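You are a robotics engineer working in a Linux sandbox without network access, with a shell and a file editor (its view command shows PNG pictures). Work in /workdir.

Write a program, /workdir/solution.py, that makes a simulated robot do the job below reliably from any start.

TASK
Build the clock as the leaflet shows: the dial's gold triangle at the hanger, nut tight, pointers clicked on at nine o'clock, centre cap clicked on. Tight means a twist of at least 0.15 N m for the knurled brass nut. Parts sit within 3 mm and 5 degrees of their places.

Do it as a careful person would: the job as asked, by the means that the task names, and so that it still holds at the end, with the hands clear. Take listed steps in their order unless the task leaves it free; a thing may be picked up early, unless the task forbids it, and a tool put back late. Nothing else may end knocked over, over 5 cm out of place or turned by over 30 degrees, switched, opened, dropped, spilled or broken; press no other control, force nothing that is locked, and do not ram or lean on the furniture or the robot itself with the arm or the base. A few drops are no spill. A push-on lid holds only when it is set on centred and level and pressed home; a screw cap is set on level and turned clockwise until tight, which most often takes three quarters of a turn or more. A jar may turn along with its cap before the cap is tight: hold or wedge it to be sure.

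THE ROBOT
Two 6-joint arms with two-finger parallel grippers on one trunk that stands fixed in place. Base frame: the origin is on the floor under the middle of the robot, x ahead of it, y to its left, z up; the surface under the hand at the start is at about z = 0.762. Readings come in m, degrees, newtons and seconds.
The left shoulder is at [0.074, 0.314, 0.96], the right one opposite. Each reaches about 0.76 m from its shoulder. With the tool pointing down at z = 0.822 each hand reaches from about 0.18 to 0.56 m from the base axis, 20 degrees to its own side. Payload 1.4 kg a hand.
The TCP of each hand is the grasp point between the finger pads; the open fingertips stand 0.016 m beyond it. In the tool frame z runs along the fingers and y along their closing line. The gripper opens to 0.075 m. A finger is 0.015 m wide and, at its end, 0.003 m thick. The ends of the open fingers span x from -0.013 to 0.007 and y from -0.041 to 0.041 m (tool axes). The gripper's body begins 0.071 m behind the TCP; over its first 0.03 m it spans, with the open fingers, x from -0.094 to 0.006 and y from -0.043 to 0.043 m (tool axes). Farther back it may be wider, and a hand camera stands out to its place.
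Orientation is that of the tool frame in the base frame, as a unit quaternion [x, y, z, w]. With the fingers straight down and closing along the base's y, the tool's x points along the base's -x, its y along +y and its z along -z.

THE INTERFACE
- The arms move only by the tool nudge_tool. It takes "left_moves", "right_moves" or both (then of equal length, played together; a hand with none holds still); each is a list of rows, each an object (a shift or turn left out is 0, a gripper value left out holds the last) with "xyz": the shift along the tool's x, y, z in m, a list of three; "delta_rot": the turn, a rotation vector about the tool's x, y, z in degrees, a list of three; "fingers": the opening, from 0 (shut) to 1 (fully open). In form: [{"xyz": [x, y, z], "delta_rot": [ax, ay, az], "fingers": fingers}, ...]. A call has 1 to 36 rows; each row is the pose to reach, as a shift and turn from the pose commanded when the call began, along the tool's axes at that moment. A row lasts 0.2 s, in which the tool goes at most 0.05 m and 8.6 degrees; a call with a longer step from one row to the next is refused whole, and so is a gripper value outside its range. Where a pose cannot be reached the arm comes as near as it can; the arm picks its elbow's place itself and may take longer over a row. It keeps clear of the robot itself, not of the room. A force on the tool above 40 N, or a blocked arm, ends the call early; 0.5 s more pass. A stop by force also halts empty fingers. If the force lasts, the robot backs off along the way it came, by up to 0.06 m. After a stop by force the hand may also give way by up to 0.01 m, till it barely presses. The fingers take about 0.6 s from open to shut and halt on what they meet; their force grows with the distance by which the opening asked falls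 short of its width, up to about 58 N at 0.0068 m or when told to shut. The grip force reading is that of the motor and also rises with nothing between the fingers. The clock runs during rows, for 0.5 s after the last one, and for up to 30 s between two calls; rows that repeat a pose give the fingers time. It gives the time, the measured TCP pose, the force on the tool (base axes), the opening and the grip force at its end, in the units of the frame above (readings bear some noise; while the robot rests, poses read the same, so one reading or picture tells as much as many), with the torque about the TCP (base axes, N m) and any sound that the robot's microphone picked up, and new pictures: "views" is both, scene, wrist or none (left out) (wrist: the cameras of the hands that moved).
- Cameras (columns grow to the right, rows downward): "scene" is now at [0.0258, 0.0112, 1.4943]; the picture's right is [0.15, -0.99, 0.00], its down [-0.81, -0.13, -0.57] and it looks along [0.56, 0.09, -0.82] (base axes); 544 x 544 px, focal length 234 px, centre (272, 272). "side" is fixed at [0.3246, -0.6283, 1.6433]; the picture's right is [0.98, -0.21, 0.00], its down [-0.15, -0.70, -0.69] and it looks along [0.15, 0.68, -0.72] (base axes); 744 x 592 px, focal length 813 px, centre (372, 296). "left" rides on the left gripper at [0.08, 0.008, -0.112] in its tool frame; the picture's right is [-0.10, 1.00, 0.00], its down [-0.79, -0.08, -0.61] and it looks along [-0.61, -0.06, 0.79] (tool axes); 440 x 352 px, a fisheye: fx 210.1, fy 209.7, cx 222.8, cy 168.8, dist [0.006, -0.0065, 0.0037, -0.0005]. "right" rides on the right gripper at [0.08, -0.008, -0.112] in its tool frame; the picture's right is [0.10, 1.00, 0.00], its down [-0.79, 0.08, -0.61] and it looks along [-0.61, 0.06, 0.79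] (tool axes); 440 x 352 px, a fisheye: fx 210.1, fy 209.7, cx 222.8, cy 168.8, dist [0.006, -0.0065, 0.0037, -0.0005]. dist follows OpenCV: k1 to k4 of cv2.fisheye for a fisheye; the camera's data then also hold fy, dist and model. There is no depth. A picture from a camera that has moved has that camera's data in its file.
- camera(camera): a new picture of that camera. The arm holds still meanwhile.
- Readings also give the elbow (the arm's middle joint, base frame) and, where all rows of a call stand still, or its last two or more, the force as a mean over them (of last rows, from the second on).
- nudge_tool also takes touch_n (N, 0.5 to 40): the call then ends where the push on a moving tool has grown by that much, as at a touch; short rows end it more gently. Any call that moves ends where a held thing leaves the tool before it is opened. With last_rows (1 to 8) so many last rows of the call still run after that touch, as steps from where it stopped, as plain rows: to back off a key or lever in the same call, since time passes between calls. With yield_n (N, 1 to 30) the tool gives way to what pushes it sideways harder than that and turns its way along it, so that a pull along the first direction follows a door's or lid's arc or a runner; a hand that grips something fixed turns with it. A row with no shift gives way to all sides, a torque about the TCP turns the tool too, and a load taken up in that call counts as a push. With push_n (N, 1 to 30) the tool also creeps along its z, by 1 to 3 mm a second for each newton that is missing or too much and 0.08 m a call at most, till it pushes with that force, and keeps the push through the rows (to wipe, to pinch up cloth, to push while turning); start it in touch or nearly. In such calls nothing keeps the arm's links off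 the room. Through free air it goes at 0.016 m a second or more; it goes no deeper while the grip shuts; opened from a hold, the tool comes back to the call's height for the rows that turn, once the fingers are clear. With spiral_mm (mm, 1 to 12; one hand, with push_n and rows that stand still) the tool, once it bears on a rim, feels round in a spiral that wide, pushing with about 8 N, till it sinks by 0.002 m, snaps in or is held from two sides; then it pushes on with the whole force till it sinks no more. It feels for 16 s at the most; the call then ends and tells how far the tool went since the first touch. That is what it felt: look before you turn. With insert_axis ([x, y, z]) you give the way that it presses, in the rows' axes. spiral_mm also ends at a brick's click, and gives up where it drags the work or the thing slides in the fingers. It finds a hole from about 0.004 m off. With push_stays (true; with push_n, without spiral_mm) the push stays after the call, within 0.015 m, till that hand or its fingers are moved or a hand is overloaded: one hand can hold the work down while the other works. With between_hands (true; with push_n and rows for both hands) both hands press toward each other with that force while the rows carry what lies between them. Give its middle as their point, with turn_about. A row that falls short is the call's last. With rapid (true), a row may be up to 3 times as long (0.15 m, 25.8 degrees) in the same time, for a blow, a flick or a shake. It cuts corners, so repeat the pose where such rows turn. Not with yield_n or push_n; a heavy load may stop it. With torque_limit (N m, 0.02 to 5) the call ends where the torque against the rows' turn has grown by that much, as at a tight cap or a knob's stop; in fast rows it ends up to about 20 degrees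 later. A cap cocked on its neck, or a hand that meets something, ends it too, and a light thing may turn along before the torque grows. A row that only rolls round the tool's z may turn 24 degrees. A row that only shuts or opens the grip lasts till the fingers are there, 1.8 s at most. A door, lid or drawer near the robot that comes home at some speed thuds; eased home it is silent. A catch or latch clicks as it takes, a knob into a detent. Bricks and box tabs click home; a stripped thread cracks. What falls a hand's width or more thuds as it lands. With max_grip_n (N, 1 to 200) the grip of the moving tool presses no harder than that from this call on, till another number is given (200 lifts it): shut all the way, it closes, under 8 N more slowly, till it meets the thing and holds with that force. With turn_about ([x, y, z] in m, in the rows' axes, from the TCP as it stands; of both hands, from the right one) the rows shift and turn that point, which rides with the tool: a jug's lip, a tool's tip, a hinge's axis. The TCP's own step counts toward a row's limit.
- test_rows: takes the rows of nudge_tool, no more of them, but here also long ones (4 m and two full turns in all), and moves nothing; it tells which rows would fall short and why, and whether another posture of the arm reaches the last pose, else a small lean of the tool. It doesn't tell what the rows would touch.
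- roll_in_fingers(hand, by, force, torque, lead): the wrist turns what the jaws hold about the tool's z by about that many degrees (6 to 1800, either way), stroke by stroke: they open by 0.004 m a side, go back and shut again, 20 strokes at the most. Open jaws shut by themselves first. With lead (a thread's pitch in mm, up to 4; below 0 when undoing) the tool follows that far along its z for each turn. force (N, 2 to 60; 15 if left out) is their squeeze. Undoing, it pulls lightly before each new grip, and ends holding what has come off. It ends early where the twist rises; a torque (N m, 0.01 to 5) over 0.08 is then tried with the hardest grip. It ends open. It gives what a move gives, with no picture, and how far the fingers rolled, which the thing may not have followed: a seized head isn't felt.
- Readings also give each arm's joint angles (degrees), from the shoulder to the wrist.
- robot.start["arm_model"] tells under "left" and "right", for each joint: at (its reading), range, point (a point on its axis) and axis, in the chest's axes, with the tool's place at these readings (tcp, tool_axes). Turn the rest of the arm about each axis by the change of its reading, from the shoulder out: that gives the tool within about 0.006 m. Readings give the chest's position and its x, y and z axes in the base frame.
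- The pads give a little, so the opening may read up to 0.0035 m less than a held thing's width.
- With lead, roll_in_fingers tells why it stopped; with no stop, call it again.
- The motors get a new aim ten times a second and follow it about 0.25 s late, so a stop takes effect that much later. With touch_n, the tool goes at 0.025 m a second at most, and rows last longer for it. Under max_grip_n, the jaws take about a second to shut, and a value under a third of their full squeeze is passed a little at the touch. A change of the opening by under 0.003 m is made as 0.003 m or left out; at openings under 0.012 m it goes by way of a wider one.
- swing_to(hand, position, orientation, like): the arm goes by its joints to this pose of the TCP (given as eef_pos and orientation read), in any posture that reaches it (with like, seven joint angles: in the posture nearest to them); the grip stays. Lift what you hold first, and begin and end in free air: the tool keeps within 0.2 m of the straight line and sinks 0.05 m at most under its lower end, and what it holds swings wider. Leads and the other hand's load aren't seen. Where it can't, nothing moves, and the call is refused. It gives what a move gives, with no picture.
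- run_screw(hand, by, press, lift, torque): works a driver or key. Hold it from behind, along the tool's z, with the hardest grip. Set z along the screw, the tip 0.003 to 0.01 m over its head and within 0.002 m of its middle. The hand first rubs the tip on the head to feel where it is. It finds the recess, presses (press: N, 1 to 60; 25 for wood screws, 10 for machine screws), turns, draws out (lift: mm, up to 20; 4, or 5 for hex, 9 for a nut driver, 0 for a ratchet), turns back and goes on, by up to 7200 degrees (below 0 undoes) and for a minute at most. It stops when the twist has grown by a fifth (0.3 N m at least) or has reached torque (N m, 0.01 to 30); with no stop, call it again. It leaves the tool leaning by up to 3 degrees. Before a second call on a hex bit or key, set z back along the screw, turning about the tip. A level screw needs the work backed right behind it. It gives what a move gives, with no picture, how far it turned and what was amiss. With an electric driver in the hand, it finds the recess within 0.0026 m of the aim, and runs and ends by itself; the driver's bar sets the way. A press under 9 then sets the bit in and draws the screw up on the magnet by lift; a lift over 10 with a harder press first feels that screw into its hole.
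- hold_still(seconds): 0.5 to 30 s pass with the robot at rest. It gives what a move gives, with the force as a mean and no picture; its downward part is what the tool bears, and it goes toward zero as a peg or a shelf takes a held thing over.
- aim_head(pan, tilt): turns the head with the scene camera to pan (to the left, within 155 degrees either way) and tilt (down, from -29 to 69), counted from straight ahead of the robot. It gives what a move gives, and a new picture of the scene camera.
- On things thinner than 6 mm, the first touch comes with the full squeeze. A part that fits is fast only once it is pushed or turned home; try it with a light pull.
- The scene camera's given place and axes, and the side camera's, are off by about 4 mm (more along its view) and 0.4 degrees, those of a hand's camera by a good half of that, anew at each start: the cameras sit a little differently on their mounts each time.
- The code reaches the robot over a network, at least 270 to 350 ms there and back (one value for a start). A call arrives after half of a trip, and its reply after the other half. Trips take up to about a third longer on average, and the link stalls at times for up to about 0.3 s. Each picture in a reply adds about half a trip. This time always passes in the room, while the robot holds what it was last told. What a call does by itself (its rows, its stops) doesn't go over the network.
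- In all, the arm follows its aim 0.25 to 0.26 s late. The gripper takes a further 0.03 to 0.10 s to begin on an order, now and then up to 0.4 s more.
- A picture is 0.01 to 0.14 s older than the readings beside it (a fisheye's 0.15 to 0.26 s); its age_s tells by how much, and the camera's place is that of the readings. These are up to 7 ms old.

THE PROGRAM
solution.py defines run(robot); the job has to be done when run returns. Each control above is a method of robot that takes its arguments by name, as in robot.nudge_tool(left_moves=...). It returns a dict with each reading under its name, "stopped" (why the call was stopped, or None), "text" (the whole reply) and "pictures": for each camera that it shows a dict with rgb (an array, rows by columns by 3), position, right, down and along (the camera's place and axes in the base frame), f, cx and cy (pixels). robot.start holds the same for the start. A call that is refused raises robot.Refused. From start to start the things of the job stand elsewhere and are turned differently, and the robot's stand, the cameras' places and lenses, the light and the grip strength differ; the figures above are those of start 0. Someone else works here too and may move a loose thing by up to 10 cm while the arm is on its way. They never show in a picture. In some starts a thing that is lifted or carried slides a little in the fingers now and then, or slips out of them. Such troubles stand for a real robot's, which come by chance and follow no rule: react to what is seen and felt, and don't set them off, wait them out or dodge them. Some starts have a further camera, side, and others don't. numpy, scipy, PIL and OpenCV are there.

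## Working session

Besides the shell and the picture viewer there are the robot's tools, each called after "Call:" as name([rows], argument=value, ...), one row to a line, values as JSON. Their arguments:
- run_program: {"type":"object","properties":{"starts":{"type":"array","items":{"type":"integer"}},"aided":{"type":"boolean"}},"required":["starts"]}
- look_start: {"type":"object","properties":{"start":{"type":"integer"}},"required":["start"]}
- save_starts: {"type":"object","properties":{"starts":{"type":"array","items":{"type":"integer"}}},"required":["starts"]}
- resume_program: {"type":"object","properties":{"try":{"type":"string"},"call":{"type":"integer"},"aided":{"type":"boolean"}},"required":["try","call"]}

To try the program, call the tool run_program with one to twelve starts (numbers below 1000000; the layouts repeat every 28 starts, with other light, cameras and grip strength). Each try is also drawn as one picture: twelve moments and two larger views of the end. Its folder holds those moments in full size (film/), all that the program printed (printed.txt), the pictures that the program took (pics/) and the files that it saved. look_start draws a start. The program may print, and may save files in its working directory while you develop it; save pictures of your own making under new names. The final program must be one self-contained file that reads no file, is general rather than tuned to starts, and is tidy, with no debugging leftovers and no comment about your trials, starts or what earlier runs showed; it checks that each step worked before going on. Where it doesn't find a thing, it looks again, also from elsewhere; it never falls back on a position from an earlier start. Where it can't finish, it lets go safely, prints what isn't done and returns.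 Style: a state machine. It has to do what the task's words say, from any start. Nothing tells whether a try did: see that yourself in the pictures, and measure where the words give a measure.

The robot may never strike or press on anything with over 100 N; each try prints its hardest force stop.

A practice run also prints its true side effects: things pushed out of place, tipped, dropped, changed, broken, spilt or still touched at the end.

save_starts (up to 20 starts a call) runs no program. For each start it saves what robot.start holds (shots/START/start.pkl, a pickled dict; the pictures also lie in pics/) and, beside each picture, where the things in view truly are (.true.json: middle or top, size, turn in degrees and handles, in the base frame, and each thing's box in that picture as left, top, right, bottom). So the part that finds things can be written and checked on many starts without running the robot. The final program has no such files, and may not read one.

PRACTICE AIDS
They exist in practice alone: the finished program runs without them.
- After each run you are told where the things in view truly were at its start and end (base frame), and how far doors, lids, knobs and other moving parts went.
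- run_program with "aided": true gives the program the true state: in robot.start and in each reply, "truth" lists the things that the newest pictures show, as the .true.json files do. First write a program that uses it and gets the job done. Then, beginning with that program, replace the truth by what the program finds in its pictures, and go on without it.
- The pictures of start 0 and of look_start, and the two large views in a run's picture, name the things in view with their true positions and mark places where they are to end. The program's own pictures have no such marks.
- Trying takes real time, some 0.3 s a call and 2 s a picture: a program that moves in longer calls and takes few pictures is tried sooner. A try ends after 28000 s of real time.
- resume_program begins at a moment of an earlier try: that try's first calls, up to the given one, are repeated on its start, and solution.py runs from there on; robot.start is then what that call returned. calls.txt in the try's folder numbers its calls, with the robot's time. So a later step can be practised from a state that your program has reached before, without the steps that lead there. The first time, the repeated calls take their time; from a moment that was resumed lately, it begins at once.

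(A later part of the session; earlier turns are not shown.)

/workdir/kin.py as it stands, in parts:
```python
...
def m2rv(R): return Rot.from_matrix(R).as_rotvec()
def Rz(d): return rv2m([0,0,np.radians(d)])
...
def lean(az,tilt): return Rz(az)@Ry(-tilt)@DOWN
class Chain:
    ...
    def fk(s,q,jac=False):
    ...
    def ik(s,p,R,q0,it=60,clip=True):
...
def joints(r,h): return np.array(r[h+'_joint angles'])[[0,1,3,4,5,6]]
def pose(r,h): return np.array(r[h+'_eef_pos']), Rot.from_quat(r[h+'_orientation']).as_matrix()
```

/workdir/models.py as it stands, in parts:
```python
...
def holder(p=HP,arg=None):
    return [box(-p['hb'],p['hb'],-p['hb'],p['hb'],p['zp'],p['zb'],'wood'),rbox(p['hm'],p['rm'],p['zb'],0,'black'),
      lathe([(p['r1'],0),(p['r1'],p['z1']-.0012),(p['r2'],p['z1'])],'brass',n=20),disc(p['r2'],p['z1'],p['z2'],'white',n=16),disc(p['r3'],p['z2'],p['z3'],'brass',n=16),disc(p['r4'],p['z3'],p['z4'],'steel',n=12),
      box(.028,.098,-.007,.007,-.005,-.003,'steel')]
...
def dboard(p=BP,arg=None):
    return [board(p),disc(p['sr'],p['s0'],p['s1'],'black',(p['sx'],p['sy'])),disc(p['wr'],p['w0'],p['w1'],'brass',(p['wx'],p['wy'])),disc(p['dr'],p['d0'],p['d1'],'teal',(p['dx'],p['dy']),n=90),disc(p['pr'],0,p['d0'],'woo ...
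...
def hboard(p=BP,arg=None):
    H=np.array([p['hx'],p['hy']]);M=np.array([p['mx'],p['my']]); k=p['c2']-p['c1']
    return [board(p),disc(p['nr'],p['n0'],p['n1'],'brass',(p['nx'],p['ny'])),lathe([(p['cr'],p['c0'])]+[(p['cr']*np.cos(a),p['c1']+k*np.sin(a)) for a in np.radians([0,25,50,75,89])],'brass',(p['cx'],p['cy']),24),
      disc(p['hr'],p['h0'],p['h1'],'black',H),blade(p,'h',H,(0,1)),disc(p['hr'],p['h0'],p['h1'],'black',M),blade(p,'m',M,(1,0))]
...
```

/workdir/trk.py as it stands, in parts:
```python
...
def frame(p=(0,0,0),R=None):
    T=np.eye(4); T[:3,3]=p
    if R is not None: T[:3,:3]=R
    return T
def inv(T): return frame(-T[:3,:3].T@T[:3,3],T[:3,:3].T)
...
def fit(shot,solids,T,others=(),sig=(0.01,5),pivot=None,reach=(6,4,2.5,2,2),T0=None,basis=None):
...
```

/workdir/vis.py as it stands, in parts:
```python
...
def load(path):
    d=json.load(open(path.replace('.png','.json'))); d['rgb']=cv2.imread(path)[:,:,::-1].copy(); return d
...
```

View /workdir/v/a.png

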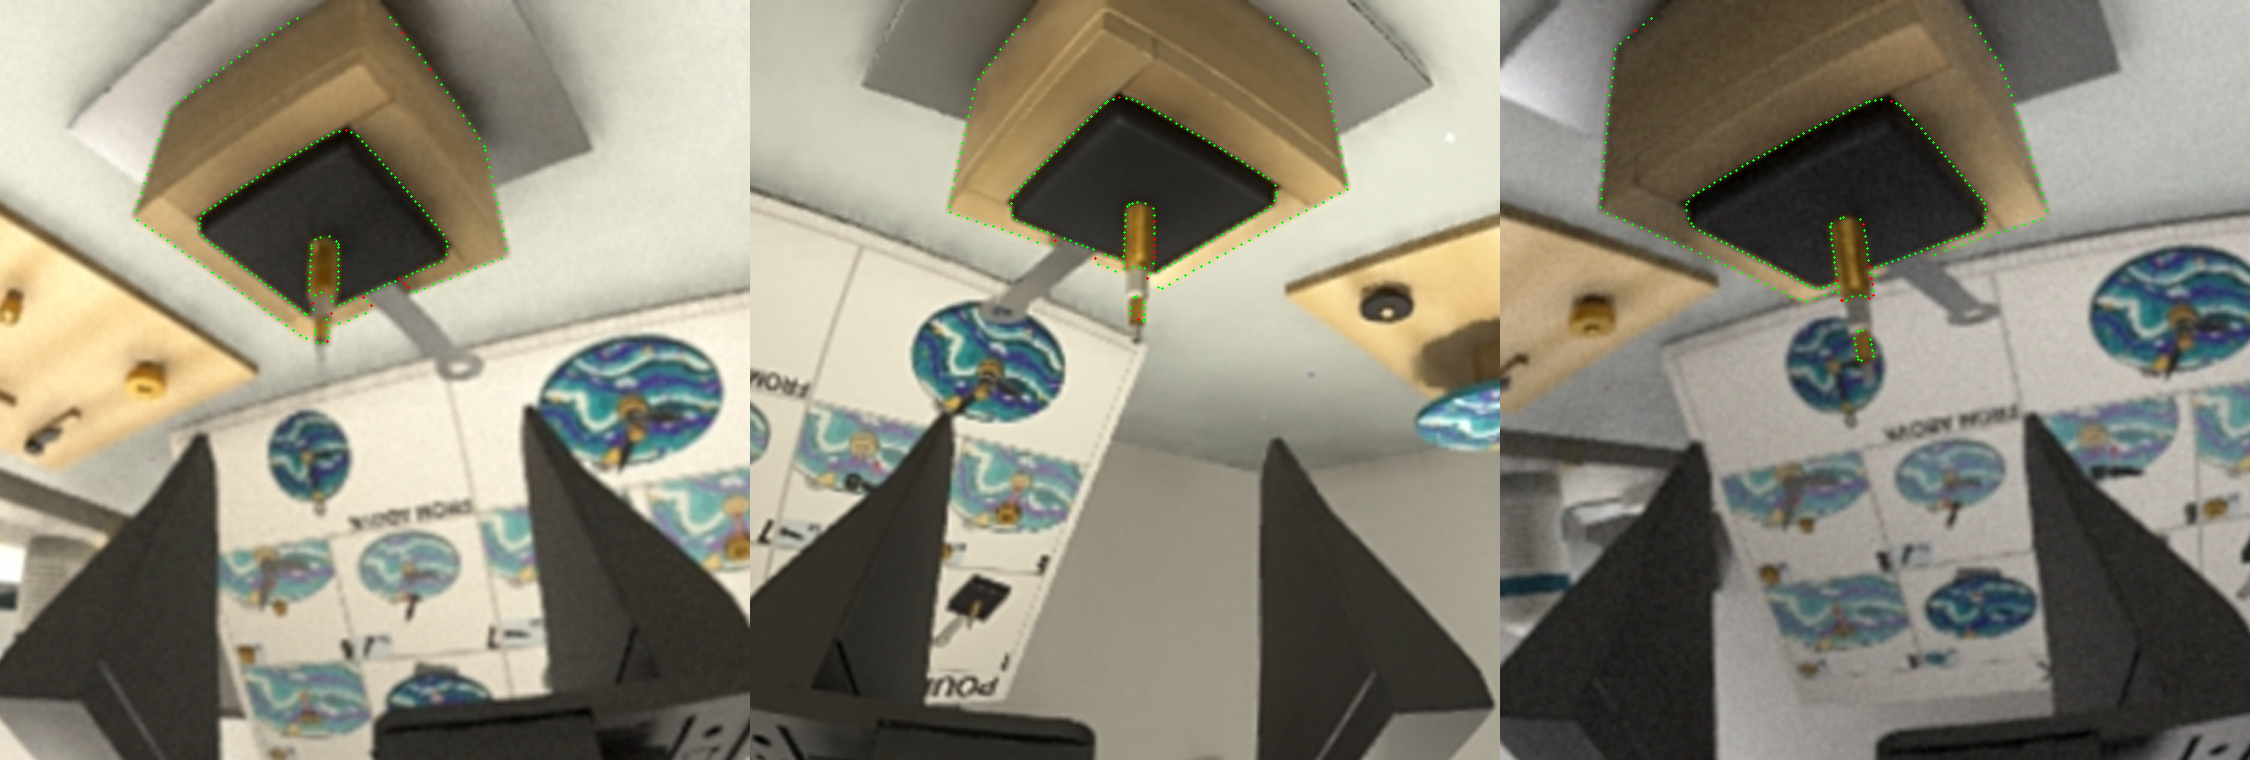

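```bash
cd /workdir; cat > t4.py <<'EOF'
from kin import *
import pickle
np.set_printoptions(precision=2,suppress=True,linewidth=170)
for run in ('008_start2','008_start3','008_start26'):
    L=pickle.load(open(f'runs/{run}/log.pkl','rb')); st=pickle.load(open('shots/0/start.pkl','rb'))
    for h in ('left','right'):
        C=Chain(st,h); A=[];B=[];Q=[]
        for r in L:
            if r['tag'] in('dboard','holder','hboard','fing') and h in r['pictures']:
                q=C.ik(*pose(r,h),joints(r,h),clip=False)[0]; J=C.fk(q,True)[2]; tau=J.T@np.r_[r[h+'_force'],r[h+'_ft_torque']]
                A.append(np.radians(q-r['qc'][h])); B.append(tau); Q.append(q)
        A=np.array(A);B=np.array(B)
        out=[]
        for j in range(6):
            M=np.c_[A[:,j],np.ones(len(A))]; k=np.linalg.lstsq(M,B[:,j],rcond=None)[0]; out.append('%6.1f %+.2f (%.3f)'%(k[0],k[1],np.std(B[:,j]-M@k)))
        print(run,h[0],' | '.join(out))
        if run=='008_start2' and h=='left':
            for a,b,q in zip(A,B,Q): print(np.degrees(a),b,q)
print(L[10]['text'])
EOF
python3 t4.py
```

```text
008_start2 l   24.9 +0.11 (0.199) |   -2.6 +0.08 (0.381) |   33.9 +0.08 (0.448) |  -10.4 +0.29 (0.473) |   -0.5 +0.01 (0.080) |    3.7 +0.01 (0.025)
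[-0.61 -1.   -0.2   0.98  0.41 -0.83] [ 0.02 -0.11  0.24  0.35  0.03 -0.04] [ 29.07  37.27 101.2   66.22  88.44   3.42]
[-0.6  -1.08 -0.12  0.71  0.34 -0.7 ] [-0.06 -0.09  0.1   0.19  0.05 -0.01] [ 29.08  37.19 101.29  65.95  88.36   3.55]
[-0.59 -1.01 -0.13  0.75  0.3  -0.7 ] [ 0.04  0.06  0.12  0.08 -0.03 -0.03] [ 29.09  37.27 101.28  65.99  88.33   3.55]
[-0.5  -0.95 -0.17  0.78  0.4  -0.72] [ 0.01 -0.04  0.26  0.31  0.02 -0.  ] [ 29.19  37.32 101.24  66.02  88.42   3.53]
[ 0.13 -1.19  0.72 -0.95  1.16  0.93] [0.01 0.33 0.83 0.63 0.01 0.06] [10.15 35.84 76.9  45.84 91.17  0.94]
[-0.28 -1.73 -0.58  1.76 -1.04 -0.74] [-0.23 -0.56 -0.24  0.03  0.07 -0.07] [11.18 43.15 80.88 27.23 99.7  18.43]
[-0.33  1.97 -0.48  1.1   1.03  0.68] [ 0.02  0.   -0.71 -0.49 -0.    0.06] [ 11.4   28.14 113.19  11.73  96.6   10.41]
[ 0.38 -1.66  1.77 -1.62  1.    0.75] [ 0.13 -0.08  0.49  0.48 -0.01  0.06] [ 10.9   32.76  93.48  38.12  85.92 -18.64]
[ 0.08 -1.5   0.99  1.66 -1.07 -0.7 ] [ 0.36  0.62  1.03  0.66 -0.15  0.01] [-5.48 37.03 85.46 33.65 88.93 -0.69]
[-0.42 -1.53 -1.1   1.88 -1.11 -0.94] [ 0.15 -0.45 -0.07  0.14 -0.06 -0.03] [ -3.13  37.19  86.16  23.   101.59  17.84]
[-0.38  1.76  1.5  -1.57  1.15  0.49] [-0.2   0.4   0.18 -0.08  0.09  0.01] [ 9.64 33.27 82.94 40.49 91.16  0.5 ]
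[-0.24 -1.24  0.51  1.59  0.72  0.51] [ 0.04  0.08  0.75  0.71 -0.02  0.02] [31.44 41.79 68.28 35.79 90.73  0.52]
[-0.49 -1.52  1.15 -1.76 -1.12 -0.79] [ 0.12  0.57  0.99  0.7  -0.07 -0.07] [ 34.58  45.73  64.23  37.6  107.29  27.59]
[ 0.46 -1.66  1.21 -1.24  1.02  0.8 ] [ 0.47  0.38  1.01  0.84 -0.12  0.1 ] [ 28.75  45.58  64.31  38.1   72.63 -27.56]
[-0.6   1.96 -1.1   1.59 -1.26 -0.97] [-0.27 -0.2  -0.97 -0.83  0.09 -0.07] [31.08 45.58 69.1  32.77 88.74 -0.97]
[-0.48  1.93 -0.45  1.   -0.87 -0.75] [-0.5  -0.11 -1.09 -0.81  0.14 -0.07] [31.2  38.3  87.02 12.16 89.14 -0.74]
[-0.52 -1.79  1.24 -1.2  -0.98 -0.6 ] [-0.46  1.    1.32  1.03  0.13 -0.03] [31.16 54.16 45.95 53.13 89.02 -0.6 ]
008_start2 r   13.6 -0.01 (0.200) |   -4.2 +0.11 (0.452) |   33.4 +0.20 (0.403) |   -9.4 +0.40 (0.372) |   -1.1 +0.03 (0.082) |    3.7 -0.01 (0.040)
008_start3 l   32.1 +0.11 (0.200) |   -5.2 +0.05 (0.422) |   46.0 -0.19 (0.413) |  -15.2 +0.23 (0.497) |   -1.9 -0.01 (0.096) |    2.7 +0.01 (0.049)
008_start3 r   25.7 -0.05 (0.224) |   -5.8 +0.03 (0.359) |   28.6 +0.00 (0.390) |   -7.4 +0.27 (0.436) |   -1.2 +0.07 (0.099) |    4.2 -0.01 (0.037)
008_start26 l   12.6 +0.06 (0.240) |   -0.9 +0.15 (0.385) |   41.4 +0.07 (0.291) |  -12.7 +0.32 (0.429) |    1.1 +0.00 (0.093) |    1.8 -0.00 (0.045)
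008_start26 r   25.4 +0.15 (0.223) |   -1.8 +0.12 (0.402) |   34.0 +0.16 (0.475) |  -10.3 +0.35 (0.418) |    1.1 -0.01 (0.101) |    2.1 +0.00 (0.029)
clock: 21.5
left_eef_pos: [0.3577, 0.2461, 0.9184]
left_orientation: [0.014, 0.987, -0.007, 0.162]
left_force: [1.9, -0.6, 0.5]
left_ft_torque: [-0.01, 0.03, -0.02]
left_gripper_width: 0.075
left_grip_force: 0.1
left_joint angles: [10.3, 0.7, 0.0, 117.7, 43.1, 92.3, 8.4]
left_elbow: [0.083, 0.2959, 1.2239]
right_eef_pos: [0.2726, -0.1766, 0.8318]
right_orientation: [-0.216, 0.952, -0.052, -0.208]
right_force: [0.1, -0.1, 0.5]
right_ft_torque: [-0.07, 0.0, 0.05]
right_gripper_width: 0.075
right_grip_force: 0.0
right_joint angles: [29.0, 36.5, 0.0, 101.2, 67.1, 89.1, 3.1]
right_elbow: [0.215, -0.2141, 1.172]
right joints allow a turn about the tool's z of: [120.0, -120.0]
chest position: [0.0002, 0.0001, 0.96]
chest axes: [[1.0, 0.0, 0.0], [0.0, 1.0, 0.0], [0.0, 0.0, 1.0]]
head pan, tilt: [9.7, 48.6]
```

```bash
cd /workdir; python3 - <<'EOF'
import re
s=open('models.py').read()
s=re.sub(r"HP=dict\(.*\)\n","HP=dict(hb=.041,zb=-.007,zp=-.066,hm=.028,rm=.0044,r1=.00395,z1=.0204,r2=.0026,z2=.029,r3=.00175,z3=.035,r4=.0008,z4=.042)\n",s,1)
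open('models.py','w').write(s)
EOF
cat > t5.py <<'EOF'
from bundle import *
from models import *
from kin import *
import pickle
from scipy.optimize import least_squares
np.set_printoptions(precision=1,suppress=True,linewidth=170)
F=pickle.load(open('v/fits.pkl','rb')); hp,bp=pickle.load(open('v/geo.pkl','rb')); st=pickle.load(open('shots/0/start.pkl','rb'))
for o in F:
    so={'holder':holder(),'dboard':dboard(bp),'hboard':hboard(bp)}[o['tag']]
    To=o['E']@inv(o['oth'][0][1])@o['T']; o['To']=To
    o['T'],o['info']=fit(o['sh'],so,o['T'],o['oth'],sig=(.02,8),pivot=o['tcp'],reach=(3,2,2)); o['rel']=inv(o['oth'][0][1])@o['T']
for run in ('008_start2','008_start3','008_start26'):
  for h in ('left','right'):
    C=Chain(st,h); O=[o for o in F if o['run']==run and o['h']==h and o['info']['share']>.74]
    if run!='008_start2' and h=='right': O=[o for k,o in enumerate(O) if o['tag']=='holder' or k<2]
    for o in O: o['qq']=C.ik(o['Tt'][:3,3],o['Tt'][:3,:3],o['q'],clip=False)[0]
    for mode in (0,1):
      def res(x,pr=True):
        out=[]
        for o in O:
            d=x[:6]+(x[15:21]*np.sign(o['qc']-o['q']) if mode else 0)
            k=6 if o['tag']=='holder' else 9
            To=frame(o['To'][:3,3]+[x[k]*1e-3,x[k+1]*1e-3,0],Rz(x[k+2])@o['To'][:3,:3])
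            E=To@inv(o['rel']); p,R=C.fk(o['qq']+d); p=p+R@x[12:15]*1e-3
            out.append(np.r_[(E[:3,3]-p)*1e3,np.degrees(m2rv(E[:3,:3]@R.T))*2])
        return np.r_[np.ravel(out),x[:6]/10,x[6:12]/1,x[12:15]/1,x[15:]/1] if pr else np.array(out)
      x=least_squares(res,np.zeros(21)).x; r=res(x,False)/[1,1,1,2,2,2]
      print(run[4:],h[0],'off',x[:6],'obj',x[6:12],'tool',x[12:15],'bl',np.round(x[15:],2).tolist() if mode else '','rms',np.round(r.std(0),2).tolist())
    if run=='008_start2': print(r)
EOF
python3 t5.py
```

```text
start2 l off [-1.5  1.  -0.9  2.  -2.3  1.8] obj [-1.  -0.5  0.9  0.1  0.8  0.9] tool [-1.   0.   0.2] bl  rms [0.95, 1.53, 2.66, 0.4, 0.72, 0.27]
start2 l off [-1.4  1.5 -1.5  2.  -2.3  1.8] obj [-0.8 -0.1  0.9  0.6  0.3  0.9] tool [ 0.1  0.2 -1.2] bl [-0.22, -0.21, -0.21, -0.16, -0.19, -0.16] rms [0.71, 1.01, 2.09, 0.37, 0.69, 0.3]
[[-0.8  1.1  1.7  0.2 -0.9  0.2]
 [ 1.   1.5  1.2 -0.5  0.1 -0.6]
 [ 0.4  1.2  1.8 -0.5  0.  -0.4]
 [ 0.4 -0.6 -1.2 -0.1 -1.4  0.5]
 [ 0.5 -0.4  4.4 -0.2 -0.7  0.5]
 [-0.6 -1.5  2.  -0.4 -0.4 -0.2]
 [-1.4 -1.5  2.   0.2 -1.4  0. ]
 [ 0.3 -1.  -2.   0.3  0.3 -0.2]
 [ 0.9  1.2 -2.5  0.3  0.   0.2]
 [-0.  -0.6 -2.   0.6  0.4 -0. ]
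 [-0.5  0.2 -1.2  0.4  0.4  0. ]
 [-0.7  0.4 -1.5  0.5  0.7 -0.1]
 [ 0.8 -0.2 -1.6  0.3  0.5 -0.1]]
start2 r off [-0.1  0.1 -0.   1.   0.6  2.4] obj [-1.9 -0.9 -0.7 -0.8 -0.4 -0.3] tool [-0.2  0.2  0. ] bl  rms [0.79, 1.57, 1.84, 0.26, 0.14, 0.17]
start2 r off [-0.1  0.2 -0.2  1.   0.5  2.4] obj [-2.  -0.8 -0.7 -0.7 -0.5 -0.3] tool [-0.   0.3 -0.3] bl [-0.14, 0.02, -0.01, -0.0, -0.07, -0.06] rms [0.66, 1.16, 1.79, 0.26, 0.14, 0.16]
[[ 0.2  0.6  2.   0.1 -0.3  0.1]
 [ 0.4 -0.9  1.9 -0.1 -0.2 -0.1]
 [-0.2  2.4  0.1  0.2 -0.   0.2]
 [-1.1 -0.1 -0.1  0.2  0.1 -0.2]
 [ 0.2 -2.8  0.7 -0.1 -0.1 -0.4]
 [ 0.6  0.   1.9  0.1 -0.2 -0. ]
 [ 0.9  0.5  1.9  0.3 -0.3 -0.2]
 [ 0.6  0.5  1.6  0.2 -0.2 -0.2]
 [-0.9  0.2  0.   0.  -0.1 -0. ]
 [ 0.3  0.3 -2.4 -0.4  0.1  0.1]
 [-0.2  1.  -2.1 -0.6 -0.1 -0.2]
 [ 1.5 -1.  -2.7 -0.1  0.1  0.2]
 [ 0.5  0.5 -2.5 -0.4 -0.1  0.1]]
start3 l off [ 2.  -3.5  4.9 -5.4  4.1 -0.7] obj [-1.4  2.1 -0.7  5.  -0.8 -0.6] tool [ 1.4 -0.1  0.8] bl  rms [1.85, 1.37, 1.81, 0.27, 0.73, 0.25]
start3 l off [ 2.1 -3.2  4.5 -5.4  4.4 -0.3] obj [-1.3  2.3 -0.3  4.7 -1.2 -0.2] tool [ 1.8  0.4 -0.2] bl [-0.07, -0.02, -0.19, -0.1, 0.13, -0.18] rms [1.52, 1.16, 1.67, 0.32, 0.81, 0.23]
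start3 r off [-0.8  5.1 -7.7  8.5  1.1  0.5] obj [-1.7  0.5 -0.7 -0.2 -1.7 -0.2] tool [-1.6  0.8  0.2] bl  rms [1.27, 1.84, 2.73, 0.2, 0.28, 0.11]
start3 r off [-0.7  5.5 -8.7  8.9  1.4  0.6] obj [-1.9  0.6 -1.1  0.5 -1.6 -0.8] tool [-0.8  0.9 -0.5] bl [-0.11, 0.05, -0.42, -0.4, 0.15, -0.28] rms [1.32, 1.2, 1.65, 0.39, 0.35, 0.12]
start26 l off [ 0.1 -2.1  3.  -2.8 -0.4 -1.5] obj [-1.3  1.4 -0.2  3.7 -0.2 -1. ] tool [ 0.1 -0.2  1. ] bl  rms [1.36, 1.19, 1.89, 0.31, 0.74, 0.27]
start26 l off [ 0.2 -1.7  2.7 -2.8 -0.2 -1.2] obj [-1.1  1.8  0.1  3.8 -0.7 -0.7] tool [ 0.8  0.3 -0.3] bl [-0.15, -0.08, -0.17, -0.07, -0.02, -0.16] rms [1.13, 0.89, 1.61, 0.33, 0.78, 0.25]
start26 r off [-0.4  1.  -1.3  1.6 -0.2 -0.3] obj [-0.7 -1.1  0.   0.2  0.6  0.1] tool [-0.5  0.3  0.3] bl  rms [1.0, 1.27, 2.13, 0.17, 0.27, 0.14]
start26 r off [-0.3  1.3 -2.   1.9 -0.1 -0.2] obj [-1.2 -0.5 -0.1  0.9 -0.2 -0.5] tool [ 0.2  0.6 -0.4] bl [-0.23, 0.01, -0.26, -0.19, -0.21, -0.25] rms [0.77, 0.59, 1.5, 0.18, 0.23, 0.09]<stdin>:3: DeprecationWarning: 'count' is passed as positional argument
```

```bash
cd /workdir; cat > t6.py <<'EOF'
exec(open('t5.py').read().split("for run in")[0])
S=[]
for run in ('008_start2','008_start3','008_start26'):
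  for h in ('left','right'):
    C=Chain(st,h); O=[o for o in F if o['run']==run and o['h']==h and o['info']['share']>.74]
    if run!='008_start2' and h=='right': O=[o for k,o in enumerate(O) if o['tag']=='holder' or k<2]
    for o in O: o['qq']=C.ik(o['Tt'][:3,3],o['Tt'][:3,:3],o['q'],clip=False)[0]
    S.append((run,h,C,O))
def res1(C,O,x,g):
    out=[]
    for o in O:
        d=x[:6]+g[4]*np.sign(o['qc']-o['q']); k=6 if o['tag']=='holder' else 9
        R0=o['To'][:3,:3]
        if o['tag']=='dboard': R0=R0@Ry(g[5])@Rx(g[6])
        To=frame(o['To'][:3,3]+[x[k]*1e-3,x[k+1]*1e-3,g[0]*1e-3 if k==6 else 0],Rz(x[k+2])@R0)
        T=o['T'].copy(); T[:3,3]*=1+g[{'holder':1,'dboard':2,'hboard':3}[o['tag']]]/100
        E=To@inv(inv(o['oth'][0][1])@T); p,R=C.fk(o['qq']+d); p=p+R@(x[12:15]+g[7:10])*1e-3
        out.append(np.r_[(E[:3,3]-p)*1e3,np.degrees(m2rv(E[:3,:3]@R.T))*2])
    return np.array(out)
def res(X):
    g=X[:10]; return np.concatenate([np.r_[res1(C,O,x,g).ravel(),x[:6]/5,x[6:12]/1,x[12:15]/.5] for (_,_,C,O),x in zip(S,X[10:].reshape(-1,15))]+[g/10])
X=least_squares(res,np.zeros(100),max_nfev=5).x
np.set_printoptions(precision=2)
print('dz,scales,bl,tilt,tool',X[:10])
for (run,h,C,O),x in zip(S,X[10:].reshape(-1,15)): print(run,h,x,res1(C,O,x,X[:10]).std(0)/[1,1,1,2,2,2])
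EOF
time python3 t6.py
```

```text
dz,scales,bl,tilt,tool [ 1.41  1.91 -0.03 -0.47 -0.08  1.47 -0.24 -1.45  0.06 -0.07]
008_start2 left [-1.53  1.02 -1.31  2.67 -2.67  1.32  0.2  -0.91  0.41 -1.72  0.53  0.47 -0.46 -0.06 -0.19] [0.77 1.12 1.09 0.36 0.45 0.24]
008_start2 right [-0.13  0.02  0.21  0.85  0.41  2.09 -0.08  0.28 -0.39 -0.62 -0.32 -0.07 -0.05 -0.02  0.05] [0.69 1.32 0.55 0.26 0.12 0.17]
008_start3 left [ 1.95 -2.91  3.47 -3.59  4.04 -0.45  0.48  1.12 -0.5   2.32 -0.86 -0.32  0.97 -0.04 -0.12] [1.13 1.3  1.7  0.23 0.66 0.22]
008_start3 right [-0.75  2.69 -2.84  4.68  0.83  0.04 -1.55  0.37 -0.3  -0.88 -1.61  0.1  -1.16  0.06  0.27] [0.6  1.47 1.3  0.22 0.17 0.07]
008_start26 left [ 0.19 -1.53  1.85 -1.34 -0.2  -1.18  0.3   0.4   0.11  1.14 -0.35 -0.67  0.3   0.05 -0.05] [0.54 0.91 1.22 0.3  0.58 0.23]
008_start26 right [-0.34  0.35 -0.13  0.85 -0.08 -0.2  -0.1  -0.16 -0.05 -0.13  0.09 -0.01 -0.16  0.03  0.02] [0.51 0.48 0.39 0.19 0.22 0.12]
real	0m8.663s
user	0m8.951s
sys	0m0.343s
```

```bash
cd /workdir; sed -n 1,60p runs/006_start13/solution.py | cut -c1-200; head -c 9000 runs/006_start13/printed.txt
```

```text
import sys; sys.path.insert(0,'/workdir')
from ex import *
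def run(robot):
    x=X(robot)
    try: body(x,robot)
    finally: x.save()
def hv(az): return np.array([np.cos(np.radians(az)),np.sin(np.radians(az)),0])
def body(x,robot):
    def shot(h,p,R,tag,**k):
        x.go(h,p,R,**k); x.play(h,[x.cmd[h]]*2,views='wrist',tag=tag)
    x.swing('left',[0.47,0.12,0.95],lean(-25,30)); x.rec(robot.hold_still(seconds=1),'h')
    q0=x.q['left'].copy()
    b=np.array([.5,1.5,.8,1.4,.95,.95])
    for rep in range(3):
        x.goq('left',[q0+b*a*(-1)**i for i,a in enumerate(np.linspace(1.6,0,20))]); print('dither',x.qm('left')-q0)
    for rep in range(3):
        x.goq('left',[q0+b*a*(-1)**(i//2) for i,a in enumerate(np.linspace(1.5,0.3,36))]+[]); print('dither2',x.qm('left')-q0)
    S=np.array([0.53,0.06,0])
    shot('left',S+[0,0,0.89],lean(-27,30),'shaft30')
    shot('left',S+0.03*hv(-27)+[0,0,0.89],lean(-27,40),'shaft40')
    shot('left',S+0.06*hv(-27)+[0,0,0.89],lean(-27,50),'shaft50')
    shot('left',S+0.07*hv(-27)+[0,0,0.895],lean(-27,65),'shaft65')
    shot('left',S-0.04*hv(-27)+[0,0,0.89],lean(-27,65),'shaft65b')
    shot('left',S-0.04*hv(-27)+[0,0,0.84],lean(-27,60),'shaft60c')
    x.go('left',[0.45,0.2,0.9],lean(-10,45))
    shot('left',[0.52,0.26,0.81],lean(-5,55),'washer side')
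    shot('left',[0.60,0.255,0.81],lean(-5,55),'spacer side')
    shot('left',[0.44,0.25,0.81],lean(-5,55),'back')
    shot('left',[0.41,0.36,0.80],lean(10,60),'dial side')
    x.go('left',[0.40,0.2,0.95],lean(-10,30))
    x.go('left',[0.40,0.02,0.93],lean(0,30))
    x.swing('right',[0.36,-0.2,0.95],lean(60,50))
    shot('right',[0.37,-0.075,0.96],lean(90,50),'finger side')
    x.play('left',[x.cmd['left']]*4,fingers=0.2,views='wrist',tag='l .2')
    shot('right',[0.39,-0.035,0.94],lean(90,50),'finger side2')
    x.rec(robot.camera(camera='side'),'side')
    x.go('right',[0.40,-0.25,0.90],lean(20,50))
    x.go('left',[0.35,0.30,0.95],lean(0,30))
    shot('right',[0.53,-0.23,0.81],lean(10,55),'min')
    shot('right',[0.62,-0.25,0.81],lean(10,55),'hour')
    shot('right',[0.62,-0.11,0.81],lean(20,55),'nut')
    shot('right',[0.53,-0.12,0.81],lean(20,55),'cap')
    shot('right',[0.49,-0.18,0.81],lean(60,55),'min side')
    shot('right',[0.52,-0.24,0.80],lean(10,20),'min top')
    shot('right',[0.58,-0.26,0.80],lean(10,25),'hour top')
Traceback (most recent call last):
  File "solution.py", line 5, in run
    try: body(x,robot)
         ~~~~^^^^^^^^^
  File "solution.py", line 15, in body
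    x.goq('left',[q0+b*a*(-1)**i for i,a in enumerate(np.linspace(1.6,0,20))]); print('dither',x.qm('left')-q0)
    ~~~~~^^^^^^^^^^^^^^^^^^^^^^^^^^^^^^^^^^^^^^^^^^^^^^^^^^^^^^^^^^^^^^^^^^^^^
  File "/workdir/ex.py", line 32, in goq
    def goq(s,h,qs,**k): return s.play(h,[s.C[h].fk(q) for q in qs],**k)
                                ~~~~~~^^^^^^^^^^^^^^^^^^^^^^^^^^^^^^^^^^
  File "/workdir/ex.py", line 23, in play
    r=s.robot.nudge_tool(**{h+'_moves':rows},**k)
Refused: row 2 steps farther than a row can; nothing moved
```

```bash
cd /workdir; sed -n 8,45p runs/005_start11/solution.py | cut -c1-220; head -c 8000 runs/005_start11/printed.txt
```

```text
    for a in path:
        x.goq('left',[q0+a],tag='ramp'); print(round(a,1),x.qm('left')-q0,x.r['left_force'])
    for rep in range(4):
        s=1 if rep<2 else -1
        x.goq('left',[q0+s*2,q0+s*4,q0+s*4]); x.goq('left',[q0+s*a for a in np.linspace(4,0,9)[1:]]); print('approach',s,x.qm('left')-q0)
    for rep in range(3):
        x.goq('left',[q0+a*(-1)**i for i,a in enumerate(np.linspace(2,0,20))]); print('dither',x.qm('left')-q0)
    for rep in range(3):
        x.goq('left',[q0+a*(-1)**(i//2) for i,a in enumerate(np.linspace(1.6,0,36))]); print('dither2',x.qm('left')-q0)
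    r=robot.hold_still(seconds=5); x.rec(r,'hold'); print('hold',x.qm('left')-q0)
    x.save()
swing left 1.2 dp [-13.1   4.8   2.1] dq [ 0.13 -0.47 -0.76  4.33  1.02  3.04] F [-0.3, 0.0, 0.5]
clock: 1.2
left_eef_pos: [0.4569, 0.1248, 0.9521]
left_orientation: [0.184, 0.955, -0.049, 0.228]
left_force: [-0.3, 0.0, 0.5]
left_ft_torque: [0.01, 0.01, 0.0]
left_gripper_width: 0.0749
left_grip_force: 0.1
left_joint angles: [23.7, 20.6, 0.0, 87.9, 44.6, 90.3, 1.8]
left_elbow: [0.1631, 0.2551, 1.2069]
right_eef_pos: [0.2732, -0.4494, 1.0156]
right_orientation: [0.008, 1.0, -0.008, -0.01]
right_force: [-0.6, 0.2, 0.7]
right_ft_torque: [-0.02, -0.02, -0.03]
right_gripper_width: 0.0749
right_grip_force: 0.0
right_joint angles: [-29.5, 6.5, 0.0, 89.8, 84.2, 91.3, -28.7]
right_elbow: [0.103, -0.3249, 1.222]
chest position: [0.0, 0.0, 0.96]
chest axes: [[1.0, 0.0, 0.0], [0.0, 1.0, 0.0], [0.0, 0.0, 1.0]]
head pan, tilt: [4.6, 56.6]
0.2 [ 0.25 -0.51 -0.4   0.86  0.83  1.01] [-0.1, -1.3, 0.9]
0.4 [ 0.38 -0.38 -0.42  0.98  0.8   0.92] [-0.1, 0.6, -0.9]
0.6 [ 0.44 -0.39 -0.12  0.92  0.92  1.07] [-0.2, -0.5, 1.1]
0.8 [ 0.56 -0.42  0.33  0.89  1.    1.08] [0.1, 0.8, 1.1]
1.0 [ 0.59 -0.21  0.37  0.88  0.97  1.13] [-0.4, -0.6, 0.3]
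1.2 [ 0.87 -0.02  0.39  0.92  1.11  1.15] [-1.3, 0.5, 0.8]
1.4 [0.83 0.25 0.48 1.01 0.87 1.08] [0.0, -0.1, 0.7]
1.6 [0.93 0.22 0.7  0.82 0.89 1.06] [0.0, 0.3, 1.2]
1.8 [1.38 0.74 0.56 1.14 0.98 1.14] [-0.8, 0.4, -0.3]
2.0 [1.51 0.79 1.11 1.03 1.04 1.17] [-0.6, -0.2, 0.6]
2.2 [1.92 1.19 1.47 1.17 1.41 1.18] [-1.5, 1.0, -0.3]
2.4 [2.06 1.16 1.61 1.06 1.5  1.41] [0.2, -0.7, 1.3]
2.6 [2.08 1.27 1.78 1.17 1.6  1.69] [0.0, 0.3, 0.6]
2.8 [2.27 1.41 2.19 1.16 1.92 1.84] [0.1, -0.5, 1.4]
3.0 [2.49 1.54 2.3  1.44 2.13 2.04] [0.5, 0.4, 1.0]
2.8 [2.39 1.78 2.25 1.73 2.1  1.98] [-0.6, -0.1, 0.6]
2.6 [2.42 1.72 2.38 1.68 2.24 2.09] [-0.3, 1.3, 0.3]
2.4 [2.29 1.68 2.48 1.61 2.19 1.98] [-0.5, -0.5, 0.3]
2.2 [2.28 1.67 2.5  1.61 2.18 1.97] [-1.6, 0.3, -1.2]
2.0 [2.14 1.72 2.33 1.72 2.15 1.95] [-1.1, 0.2, -0.4]
1.8 [2.13 1.65 2.41 1.6  2.17 1.93] [-2.1, 0.1, -0.2]
1.6 [2.1  1.67 2.32 1.67 2.16 1.91] [-1.6, 0.7, -1.1]
1.4 [1.94 1.66 2.27 1.73 2.12 1.87] [-0.5, 1.2, -0.3]
1.2 [1.48 1.7  2.12 1.81 1.9  1.83] [-0.9, 0.6, -0.6]
1.0 [1.45 1.58 2.26 1.64 1.8  1.8 ] [-1.0, 0.7, -0.6]
0.8 [1.17 1.54 2.17 1.64 1.62 1.69] [0.3, 0.3, -1.2]
0.6 [1.09 1.53 1.68 1.65 1.54 1.46] [0.0, -0.8, -1.2]
0.4 [0.85 1.48 1.65 1.6  1.49 1.35] [0.2, 0.6, -1.8]
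0.2 [0.48 1.44 1.06 1.52 0.76 1.  ] [-1.6, 0.1, -0.8]
0.0 [0.35 1.54 0.63 1.62 0.74 0.85] [-0.5, -0.4, -0.9]
-0.2 [0.27 1.51 0.54 1.36 0.64 0.66] [0.2, 0.2, -2.0]
-0.4 [-0.01  1.19  0.56  0.69  0.43  0.26] [1.1, -0.2, 0.1]
-0.6 [-0.14  1.17  0.54  0.61  0.28  0.17] [0.4, -1.2, -1.8]
-0.8 [-0.3   0.92  0.47  0.27 -0.05 -0.07] [1.2, -1.5, -0.1]
-1.0 [-0.49  0.63  0.46 -0.03 -0.1  -0.04] [1.0, -0.9, -1.7]
-1.2 [-0.67  0.66 -0.14  0.03 -0.47 -0.26] [0.5, 0.2, -0.1]
-1.4 [-0.86  0.5  -0.35 -0.08 -0.45 -0.36] [0.6, -0.6, -0.2]
-1.6 [-1.12  0.35 -0.35 -0.21 -0.8  -0.67] [0.8, 0.3, -1.2]
-1.8 [-1.32  0.24 -0.76 -0.29 -1.02 -0.82] [0.7, -0.1, -1.2]
-2.0 [-1.59 -0.01 -1.12 -0.68 -1.22 -0.98] [1.5, -0.1, -2.2]
-2.2 [-1.7  -0.37 -1.39 -0.87 -1.3  -1.21] [0.7, 0.1, -0.3]
-2.4 [-1.97 -0.53 -1.66 -1.2  -1.71 -1.52] [0.2, -1.0, -1.2]
-2.6 [-2.03 -0.77 -1.48 -1.61 -1.78 -1.57] [0.6, -1.2, -0.8]
-2.8 [-2.35 -1.02 -1.71 -1.63 -2.08 -2.07] [0.7, -0.4, -0.2]
-3.0 [-2.41 -1.06 -1.71 -1.72 -2.11 -2.14] [-0.1, -0.3, -1.1]
-2.8 [-2.38 -1.17 -1.64 -1.91 -2.03 -2.02] [1.1, -0.6, -0.5]
-2.6 [-2.33 -1.12 -1.73 -1.85 -1.89 -2.01] [0.3, -0.6, 0.1]
-2.4 [-2.31 -1.15 -1.69 -1.89 -1.99 -1.97] [0.3, -1.2, -0.7]
-2.2 [-2.29 -1.29 -1.46 -2.13 -2.11 -2.05] [0.2, 0.8, 0.8]
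-2.0 [-2.22 -1.18 -1.68 -1.86 -2.11 -2.07] [-0.2, -0.9, -0.9]
-1.8 [-2.01 -1.14 -1.7  -1.87 -1.88 -1.93] [0.1, -0.1, -1.1]
-1.6 [-1.99 -1.15 -1.66 -1.9  -1.87 -1.92] [0.3, 0.1, -1.1]
-1.4 [-1.78 -1.18 -1.57 -2.   -1.79 -1.87] [0.4, -0.3, 0.0]
-1.2 [-1.73 -1.2  -1.54 -2.01 -1.76 -1.83] [-0.3, 0.2, -0.5]
-1.0 [-1.61 -1.08 -1.63 -1.93 -1.89 -1.91] [0.1, 0.2, -0.1]
-0.8 [-1.54 -1.11 -1.52 -2.01 -1.85 -1.85] [-0.4, 0.1, -0.4]
-0.6 [-1.13 -1.02 -1.59 -1.78 -1.54 -1.52] [1.4, -0.7, -0.1]
-0.4 [-0.87 -1.04 -1.37 -1.47 -1.27 -1.44] [0.1, 0.9, 1.2]
-0.2 [-0.77 -1.07 -0.75 -1.43 -1.05 -1.24] [0.3, 0.0, 0.8]
0.0 [-0.68 -1.   -0.8  -1.25 -1.04 -1.16] [0.1, 0.1, 0.4]
approach 1 [0.28 1.86 1.38 1.11 1.12 0.97]
approach 1 [0.33 1.72 1.01 1.33 0.96 1.03]
approach -1 [-0.45 -1.51 -0.47 -1.56 -0.95 -0.97]
approach -1 [-0.35 -1.28 -0.89 -1.22 -0.77 -0.79]
Traceback (most recent call last):
  File "solution.py", line 14, in run
    x.goq('left',[q0+a*(-1)**i for i,a in enumerate(np.linspace(2,0,20))]); print('dither',x.qm('left')-q0)
    ~~~~~^^^^^^^^^^^^^^^^^^^^^^^^^^^^^^^^^^^^^^^^^^^^^^^^^^^^^^^^^^^^^^^^^
  File "/workdir/ex.py", line 32, in goq
    def goq(s,h,qs,**k): return s.play(h,[s.C[h].fk(q) for q in qs],**k)
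                                ~~~~~~^^^^^^^^^^^^^^^^^^^^^^^^^^^^^^^^^^
  File "/workdir/ex.py", line 23, in play
    r=s.robot.nudge_tool(**{h+'_moves':rows},**k)
Refused: row 2 steps farther than a row can; nothing moved
```

```bash
cd /workdir; cat > t7.py <<'EOF'
from kin import *
import pickle
np.set_printoptions(precision=2,suppress=True,linewidth=170)
L=pickle.load(open('runs/008_start2/log.pkl','rb')); st=pickle.load(open('shots/2/start.pkl','rb'))
for h in ('left','right'):
    C=Chain(st,h); E=[]
    for r in L:
        p,R=pose(r,h); p1,R1=C.fk(joints(r,h)); E.append(np.r_[(p-p1)*1e3,np.degrees(m2rv(R@R1.T))])
    E=np.array(E); print(h,E.mean(0),E.std(0))
for r in L[:8]: print(r['clock'],r['right_eef_pos'],r['right_orientation'],r['right_joint angles'],r['chest position'],'|',r['left_eef_pos'],r['left_orientation'],r['left_joint angles'])
print(st['arm_model']['left'])
print(open('runs/005_start11/printed.txt').read()[:10]); import os; print(os.listdir('runs/005_start11'))
EOF
python3 t7.py
```

```text
left [-0.02 -0.02 -0.09  0.01  0.   -0.01] [0.21 0.26 0.26 0.05 0.06 0.05]
right [ 0.05 -0.02  0.02 -0.01  0.    0.01] [0.22 0.24 0.21 0.06 0.06 0.09]
1.6 [0.2639, -0.4677, 1.0161] [0.006, 1.0, 0.001, -0.002] [-34.1, 6.7, 0.0, 89.3, 84.3, 90.0, -33.4] [0.0002, -0.0001, 0.9599] | [0.2999, 0.1698, 0.9085] [0.231, 0.965, 0.021, -0.126] [27.7, 25.4, 0.0, 94.1, 75.1, 88.8, 0.6]
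3.5 [0.264, -0.4675, 1.0161] [0.005, 1.0, 0.001, -0.002] [-34.1, 6.7, 0.0, 89.3, 84.3, 90.0, -33.4] [0.0002, -0.0001, 0.9599] | [0.2994, 0.1688, 0.9077] [0.222, 0.967, 0.022, -0.125] [27.7, 25.4, 0.0, 94.2, 74.9, 88.8, 1.7]
5.1 [0.264, -0.4675, 1.0161] [0.005, 1.0, 0.001, -0.002] [-34.1, 6.7, 0.0, 89.3, 84.3, 90.0, -33.4] [0.0002, -0.0001, 0.9599] | [0.2724, 0.1739, 0.8268] [0.215, 0.953, 0.047, -0.208] [29.1, 37.2, 0.0, 101.2, 66.2, 88.4, 3.4]
7.2 [0.264, -0.4675, 1.0161] [0.005, 1.0, 0.001, -0.002] [-34.1, 6.7, 0.0, 89.3, 84.3, 90.0, -33.4] [0.0002, -0.0001, 0.9599] | [0.2724, 0.1737, 0.8265] [0.214, 0.953, 0.047, -0.209] [29.1, 37.2, 0.0, 101.2, 66.2, 88.4, 3.4]
9.5 [0.264, -0.4675, 1.0161] [0.005, 1.0, 0.001, -0.002] [-34.1, 6.7, 0.0, 89.3, 84.3, 90.0, -33.4] [0.0002, -0.0001, 0.9599] | [0.2728, 0.1731, 0.8261] [0.213, 0.954, 0.046, -0.207] [29.1, 37.2, 0.0, 101.3, 65.9, 88.4, 3.5]
12.0 [0.264, -0.4675, 1.0161] [0.005, 1.0, 0.001, -0.002] [-34.1, 6.7, 0.0, 89.3, 84.3, 90.0, -33.4] [0.0002, -0.0001, 0.9599] | [0.2725, 0.1731, 0.8259] [0.213, 0.954, 0.046, -0.208] [29.1, 37.3, 0.0, 101.3, 65.9, 88.4, 3.6]
14.4 [0.264, -0.4675, 1.0161] [0.005, 1.0, 0.001, -0.002] [-34.1, 6.7, 0.0, 89.3, 84.3, 90.0, -33.4] [0.0002, -0.0001, 0.9599] | [0.2724, 0.173, 0.8258] [0.214, 0.953, 0.047, -0.208] [29.2, 37.3, 0.0, 101.3, 65.9, 88.4, 3.6]
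17.2 [0.264, -0.4675, 1.0161] [0.005, 1.0, 0.001, -0.002] [-34.1, 6.7, 0.0, 89.3, 84.3, 90.0, -33.4] [0.0002, -0.0001, 0.9599] | [0.356, 0.2462, 0.9172] [0.014, 0.988, -0.005, 0.155] [10.5, 1.2, 0.0, 117.4, 43.8, 92.4, 8.4]
{'at': [-32.23, 5.82, 0.0, 90.3, 84.42, 89.95, -31.47], 'range': [[-148.0, 173.0], [-88.0, 118.0], [0.0, 0.0], [2.0, 175.0], [-88.0, 88.0], [2.0, 178.0], [-118.0, 118.0]], 'point': [[0.06, 0.3, -0.0409], [0.0769, 0.3106, 0.0], [0.0769, 0.3106, 0.0], [0.0996, 0.3249, 0.2626], [0.311, 0.4582, 0.2962], [0.3439, 0.479, 0.2218], [0.3102, 0.4577, 0.1869]], 'axis': [[0.0, 0.0, -1.0], [-0.5333, 0.8459, 0.0], [0.0, 0.0, 0.0], [-0.5333, 0.8459, 0.0], [-0.5333, 0.8459, 0.0], [0.8459, 0.5333, -0.0095], [0.0075, 0.0058, 1.0]], 'slides': [False, False, False, False, False, False, False], 'tcp': [0.2652, 0.4564, 0.0562], 'tool_axes': [[-0.9999, -0.0132, 0.0076], [-0.0132, 0.9999, -0.0057], [-0.0075, -0.0058, -1.0]]}
swing left
['film', 'calls.txt', 'solution.py', 'printed.txt', 'pics', 'film.png']
```

```bash
cd /workdir; cat runs/008_start2/calls.txt | head -8
python3 - <<'EOF'
import re
s=open('/workdir/models.py').read()
s=re.sub(r"HP=dict\(.*\)\n","HP=dict(hb=.0418,zb=-.0071,zp=-.0674,hm=.02855,rm=.0045,r1=.004,z1=.0208,r2=.0026,z2=.0294,r3=.00175,z3=.0355,r4=.0008,z4=.0415)\n",s,count=1)
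s=re.sub(r"BP=dict\(.*?bt=.002\)","""BP=dict(t=.008,sx=.05,sy=-.09,sr=.0158,s0=.009,s1=.0128,wx=-.045,wy=-.09,wr=.0109,w0=.009,w1=.011,dx=.01,dy=.04,dr=.075,d0=.046,d1=.052,pr=.028,
        nx=.05,ny=.075,nr=.0122,n0=.009,n1=.0165,cx=-.0453,cy=.075,cr=.0063,c0=.009,c1=.0156,c2=.019,hx=.05,hy=-.0662,mx=-.0662,my=-.03,hr=.00783,h0=.009,h1=.0154,
        hl=.0438,ml=.0629,hw=.00675,mw=.00486,hk=.0267,mk=.0397,rw=.00286,tw=.0002,bt=.0025)""",s,flags=re.S)
open('/workdir/models.py','w').write(s)
EOF
cat > reach.py <<'EOF'
from kin import *
import pickle,json
np.set_printoptions(precision=0,suppress=True,linewidth=170)
st=pickle.load(open('shots/0/start.pkl','rb')); C={h:Chain(st,h) for h in('left','right')}
def rad(h,p): return np.degrees(np.arctan2(p[1]-(0.3 if h=='left' else -0.3),p[0]-0.06))
def mint(h,p,daz=0):
    for t in range(10,70,2):
        R=lean(rad(h,p)+daz,t); q,e=C[h].ik(np.array(p)-R@[.004,0,.013],R,[-rad(h,p),40,80,30,90,0],it=30)
        if e<1e-4 and q[2]>25: return t
    return 99
for s in range(28):
    T={t['name']:t for t in json.load(open(f'shots/{s}/pics/000_side.true.json'))['things']}; T.update({t['name']:t for t in json.load(open(f'shots/{s}/pics/000_scene.true.json'))['things']})
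    g=lambda n:[np.array(v['centre']) for k,v in T.items() if n in k]
    y=g('gold bottle lid')[0][1]+.661 if g('gold bottle lid') else np.nan
    S=[.53,y,.86]
    print(s,'y %.2f'%y,'L shaft',mint('left',S),[mint('left',g(n)[0]) if g(n) else 0 for n in('spacer','washer','nut','centre cap')],'R shaft',mint('right',S),[mint('right',g(n)[0]) if g(n) else 0 for n in('nut','hour','minute','centre cap')],'dial',g('dial')[0][:2]*1e3,T['poured clock dial']['yaw']+90,'nut',g('nut')[0][:2]*1e3 if g('nut') else '', T['knurled brass nut']['yaw']+90)
EOF
python3 reach.py
```

```text
1 1.6 s swing_to
2 3.5 s hold_still
3 5.1 s nudge_tool
4 7.2 s nudge_tool
5 9.5 s nudge_tool
6 12.0 s nudge_tool
7 14.4 s nudge_tool
8 17.2 s nudge_tool
0 y 0.16 L shaft 10 [10, 10, 34, 16] R shaft 44 [22, 12, 10, 10] dial [547. 461.] 56.0 nut [583. -49.] -2.0
1 y -0.04 L shaft 28 [10, 10, 66, 48] R shaft 18 [14, 14, 10, 10] dial [552. 303.] 57.0 nut [ 592. -217.] 5.0
2 y 0.01 L shaft 22 [10, 10, 58, 40] R shaft 24 [16, 14, 10, 10] dial [542. 347.] 64.0 nut [ 600. -179.] -1.0
3 y 0.06 L shaft 16 [10, 10, 46, 30] R shaft 30 [18, 14, 10, 10] dial [537. 383.] 62.0 nut [ 588. -121.] 3.0
4 y 0.06 L shaft 16 [14, 10, 48, 30] R shaft 30 [16, 10, 10, 10] dial [516. 384.] 92.0 nut [ 588. -144.] -9.0
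5 y 0.06 L shaft 16 [10, 10, 40, 26] R shaft 30 [16, 12, 10, 10] dial [546. 372.] 62.0 nut [ 574. -105.] 8.0
6 y 0.06 L shaft 16 [10, 10, 48, 28] R shaft 30 [16, 10, 10, 10] dial [554. 368.] 60.0 nut [ 588. -136.] -8.0
7 y 0.06 L shaft 16 [10, 10, 46, 26] R shaft 30 [22, 12, 10, 10] dial [525. 371.] 75.0 nut [ 600. -108.] -5.0
8 y 0.11 L shaft 12 [10, 10, 34, 18] R shaft 36 [20, 12, 10, 10] dial [544. 401.] 66.0 nut [573. -62.] 2.0
9 y -0.04 L shaft 28 [18, 10, 99, 52] R shaft 18 [10, 10, 10, 10] dial [550. 275.] 73.0 nut [ 583. -258.] -2.0
10 y 0.06 L shaft 16 [12, 10, 46, 30] R shaft 30 [16, 10, 10, 10] dial [551. 394.] 71.0 nut [ 580. -135.] 2.0
11 y 0.06 L shaft 16 [10, 10, 44, 28] R shaft 30 [14, 10, 10, 10] dial [534. 394.] 66.0 nut [ 572. -134.] 3.0
12 y 0.06 L shaft 16 [10, 10, 34, 24] R shaft 30 [12, 14, 10, 10] dial [543. 380.] 70.0 nut [ 552. -100.] 19.0
13 y 0.06 L shaft 16 [10, 10, 54, 34] R shaft 30 [20, 12, 10, 10] dial [538. 351.] 64.0 nut [ 604. -154.] -5.0
14 y 0.06 L shaft 16 [10, 10, 52, 34] R shaft 30 [16, 12, 10, 10] dial [551. 398.] 54.0 nut [ 587. -158.] 3.0
15 y 0.06 L shaft 16 [10, 10, 46, 26] R shaft 30 [18, 10, 10, 10] dial [544. 395.] 60.0 nut [ 588. -127.] -9.0
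16 y 0.11 L shaft 12 [10, 10, 44, 24] R shaft 36 [22, 10, 10, 10] dial [535. 428.] 68.0 nut [ 600. -100.] -10.0
17 y 0.06 L shaft 16 [12, 10, 44, 26] R shaft 30 [16, 10, 10, 10] dial [549. 373.] 69.0 nut [ 582. -117.] -5.0
18 y 0.06 L shaft 16 [10, 10, 50, 32] R shaft 30 [18, 14, 10, 10] dial [551. 364.] 65.0 nut [ 598. -141.] 0.0
19 y 0.11 L shaft 12 [10, 10, 36, 22] R shaft 36 [18, 14, 10, 10] dial [534. 428.] 71.0 nut [569. -79.] 12.0
20 y 0.01 L shaft 22 [12, 10, 52, 34] R shaft 24 [12, 10, 10, 10] dial [558. 335.] 65.0 nut [ 578. -173.] -2.0
21 y 0.06 L shaft 16 [10, 10, 50, 30] R shaft 30 [14, 10, 10, 10] dial [544. 398.] 56.0 nut [ 580. -154.] -8.0
22 y 0.06 L shaft 16 [12, 10, 36, 24] R shaft 30 [12, 12, 10, 10] dial [542. 371.] 72.0 nut [ 556. -102.] 13.0
23 y 0.06 L shaft 16 [10, 10, 42, 30] R shaft 30 [10, 12, 10, 10] dial [533. 395.] 75.0 nut [ 561. -140.] 12.0
24 y 0.01 L shaft 22 [14, 10, 46, 32] R shaft 24 [10, 10, 10, 10] dial [541. 342.] 74.0 nut [ 566. -156.] 8.0
25 y 0.11 L shaft 12 [10, 10, 36, 20] R shaft 36 [16, 10, 10, 10] dial [542. 435.] 66.0 nut [566. -89.] 5.0
26 y 0.06 L shaft 16 [10, 10, 48, 32] R shaft 30 [18, 14, 10, 10] dial [535. 390.] 61.0 nut [ 597. -132.] 0.0
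27 y 0.06 L shaft 16 [10, 10, 38, 28] R shaft 30 [10, 12, 10, 10] dial [531. 363.] 69.0 nut [ 552. -120.] 17.0
```

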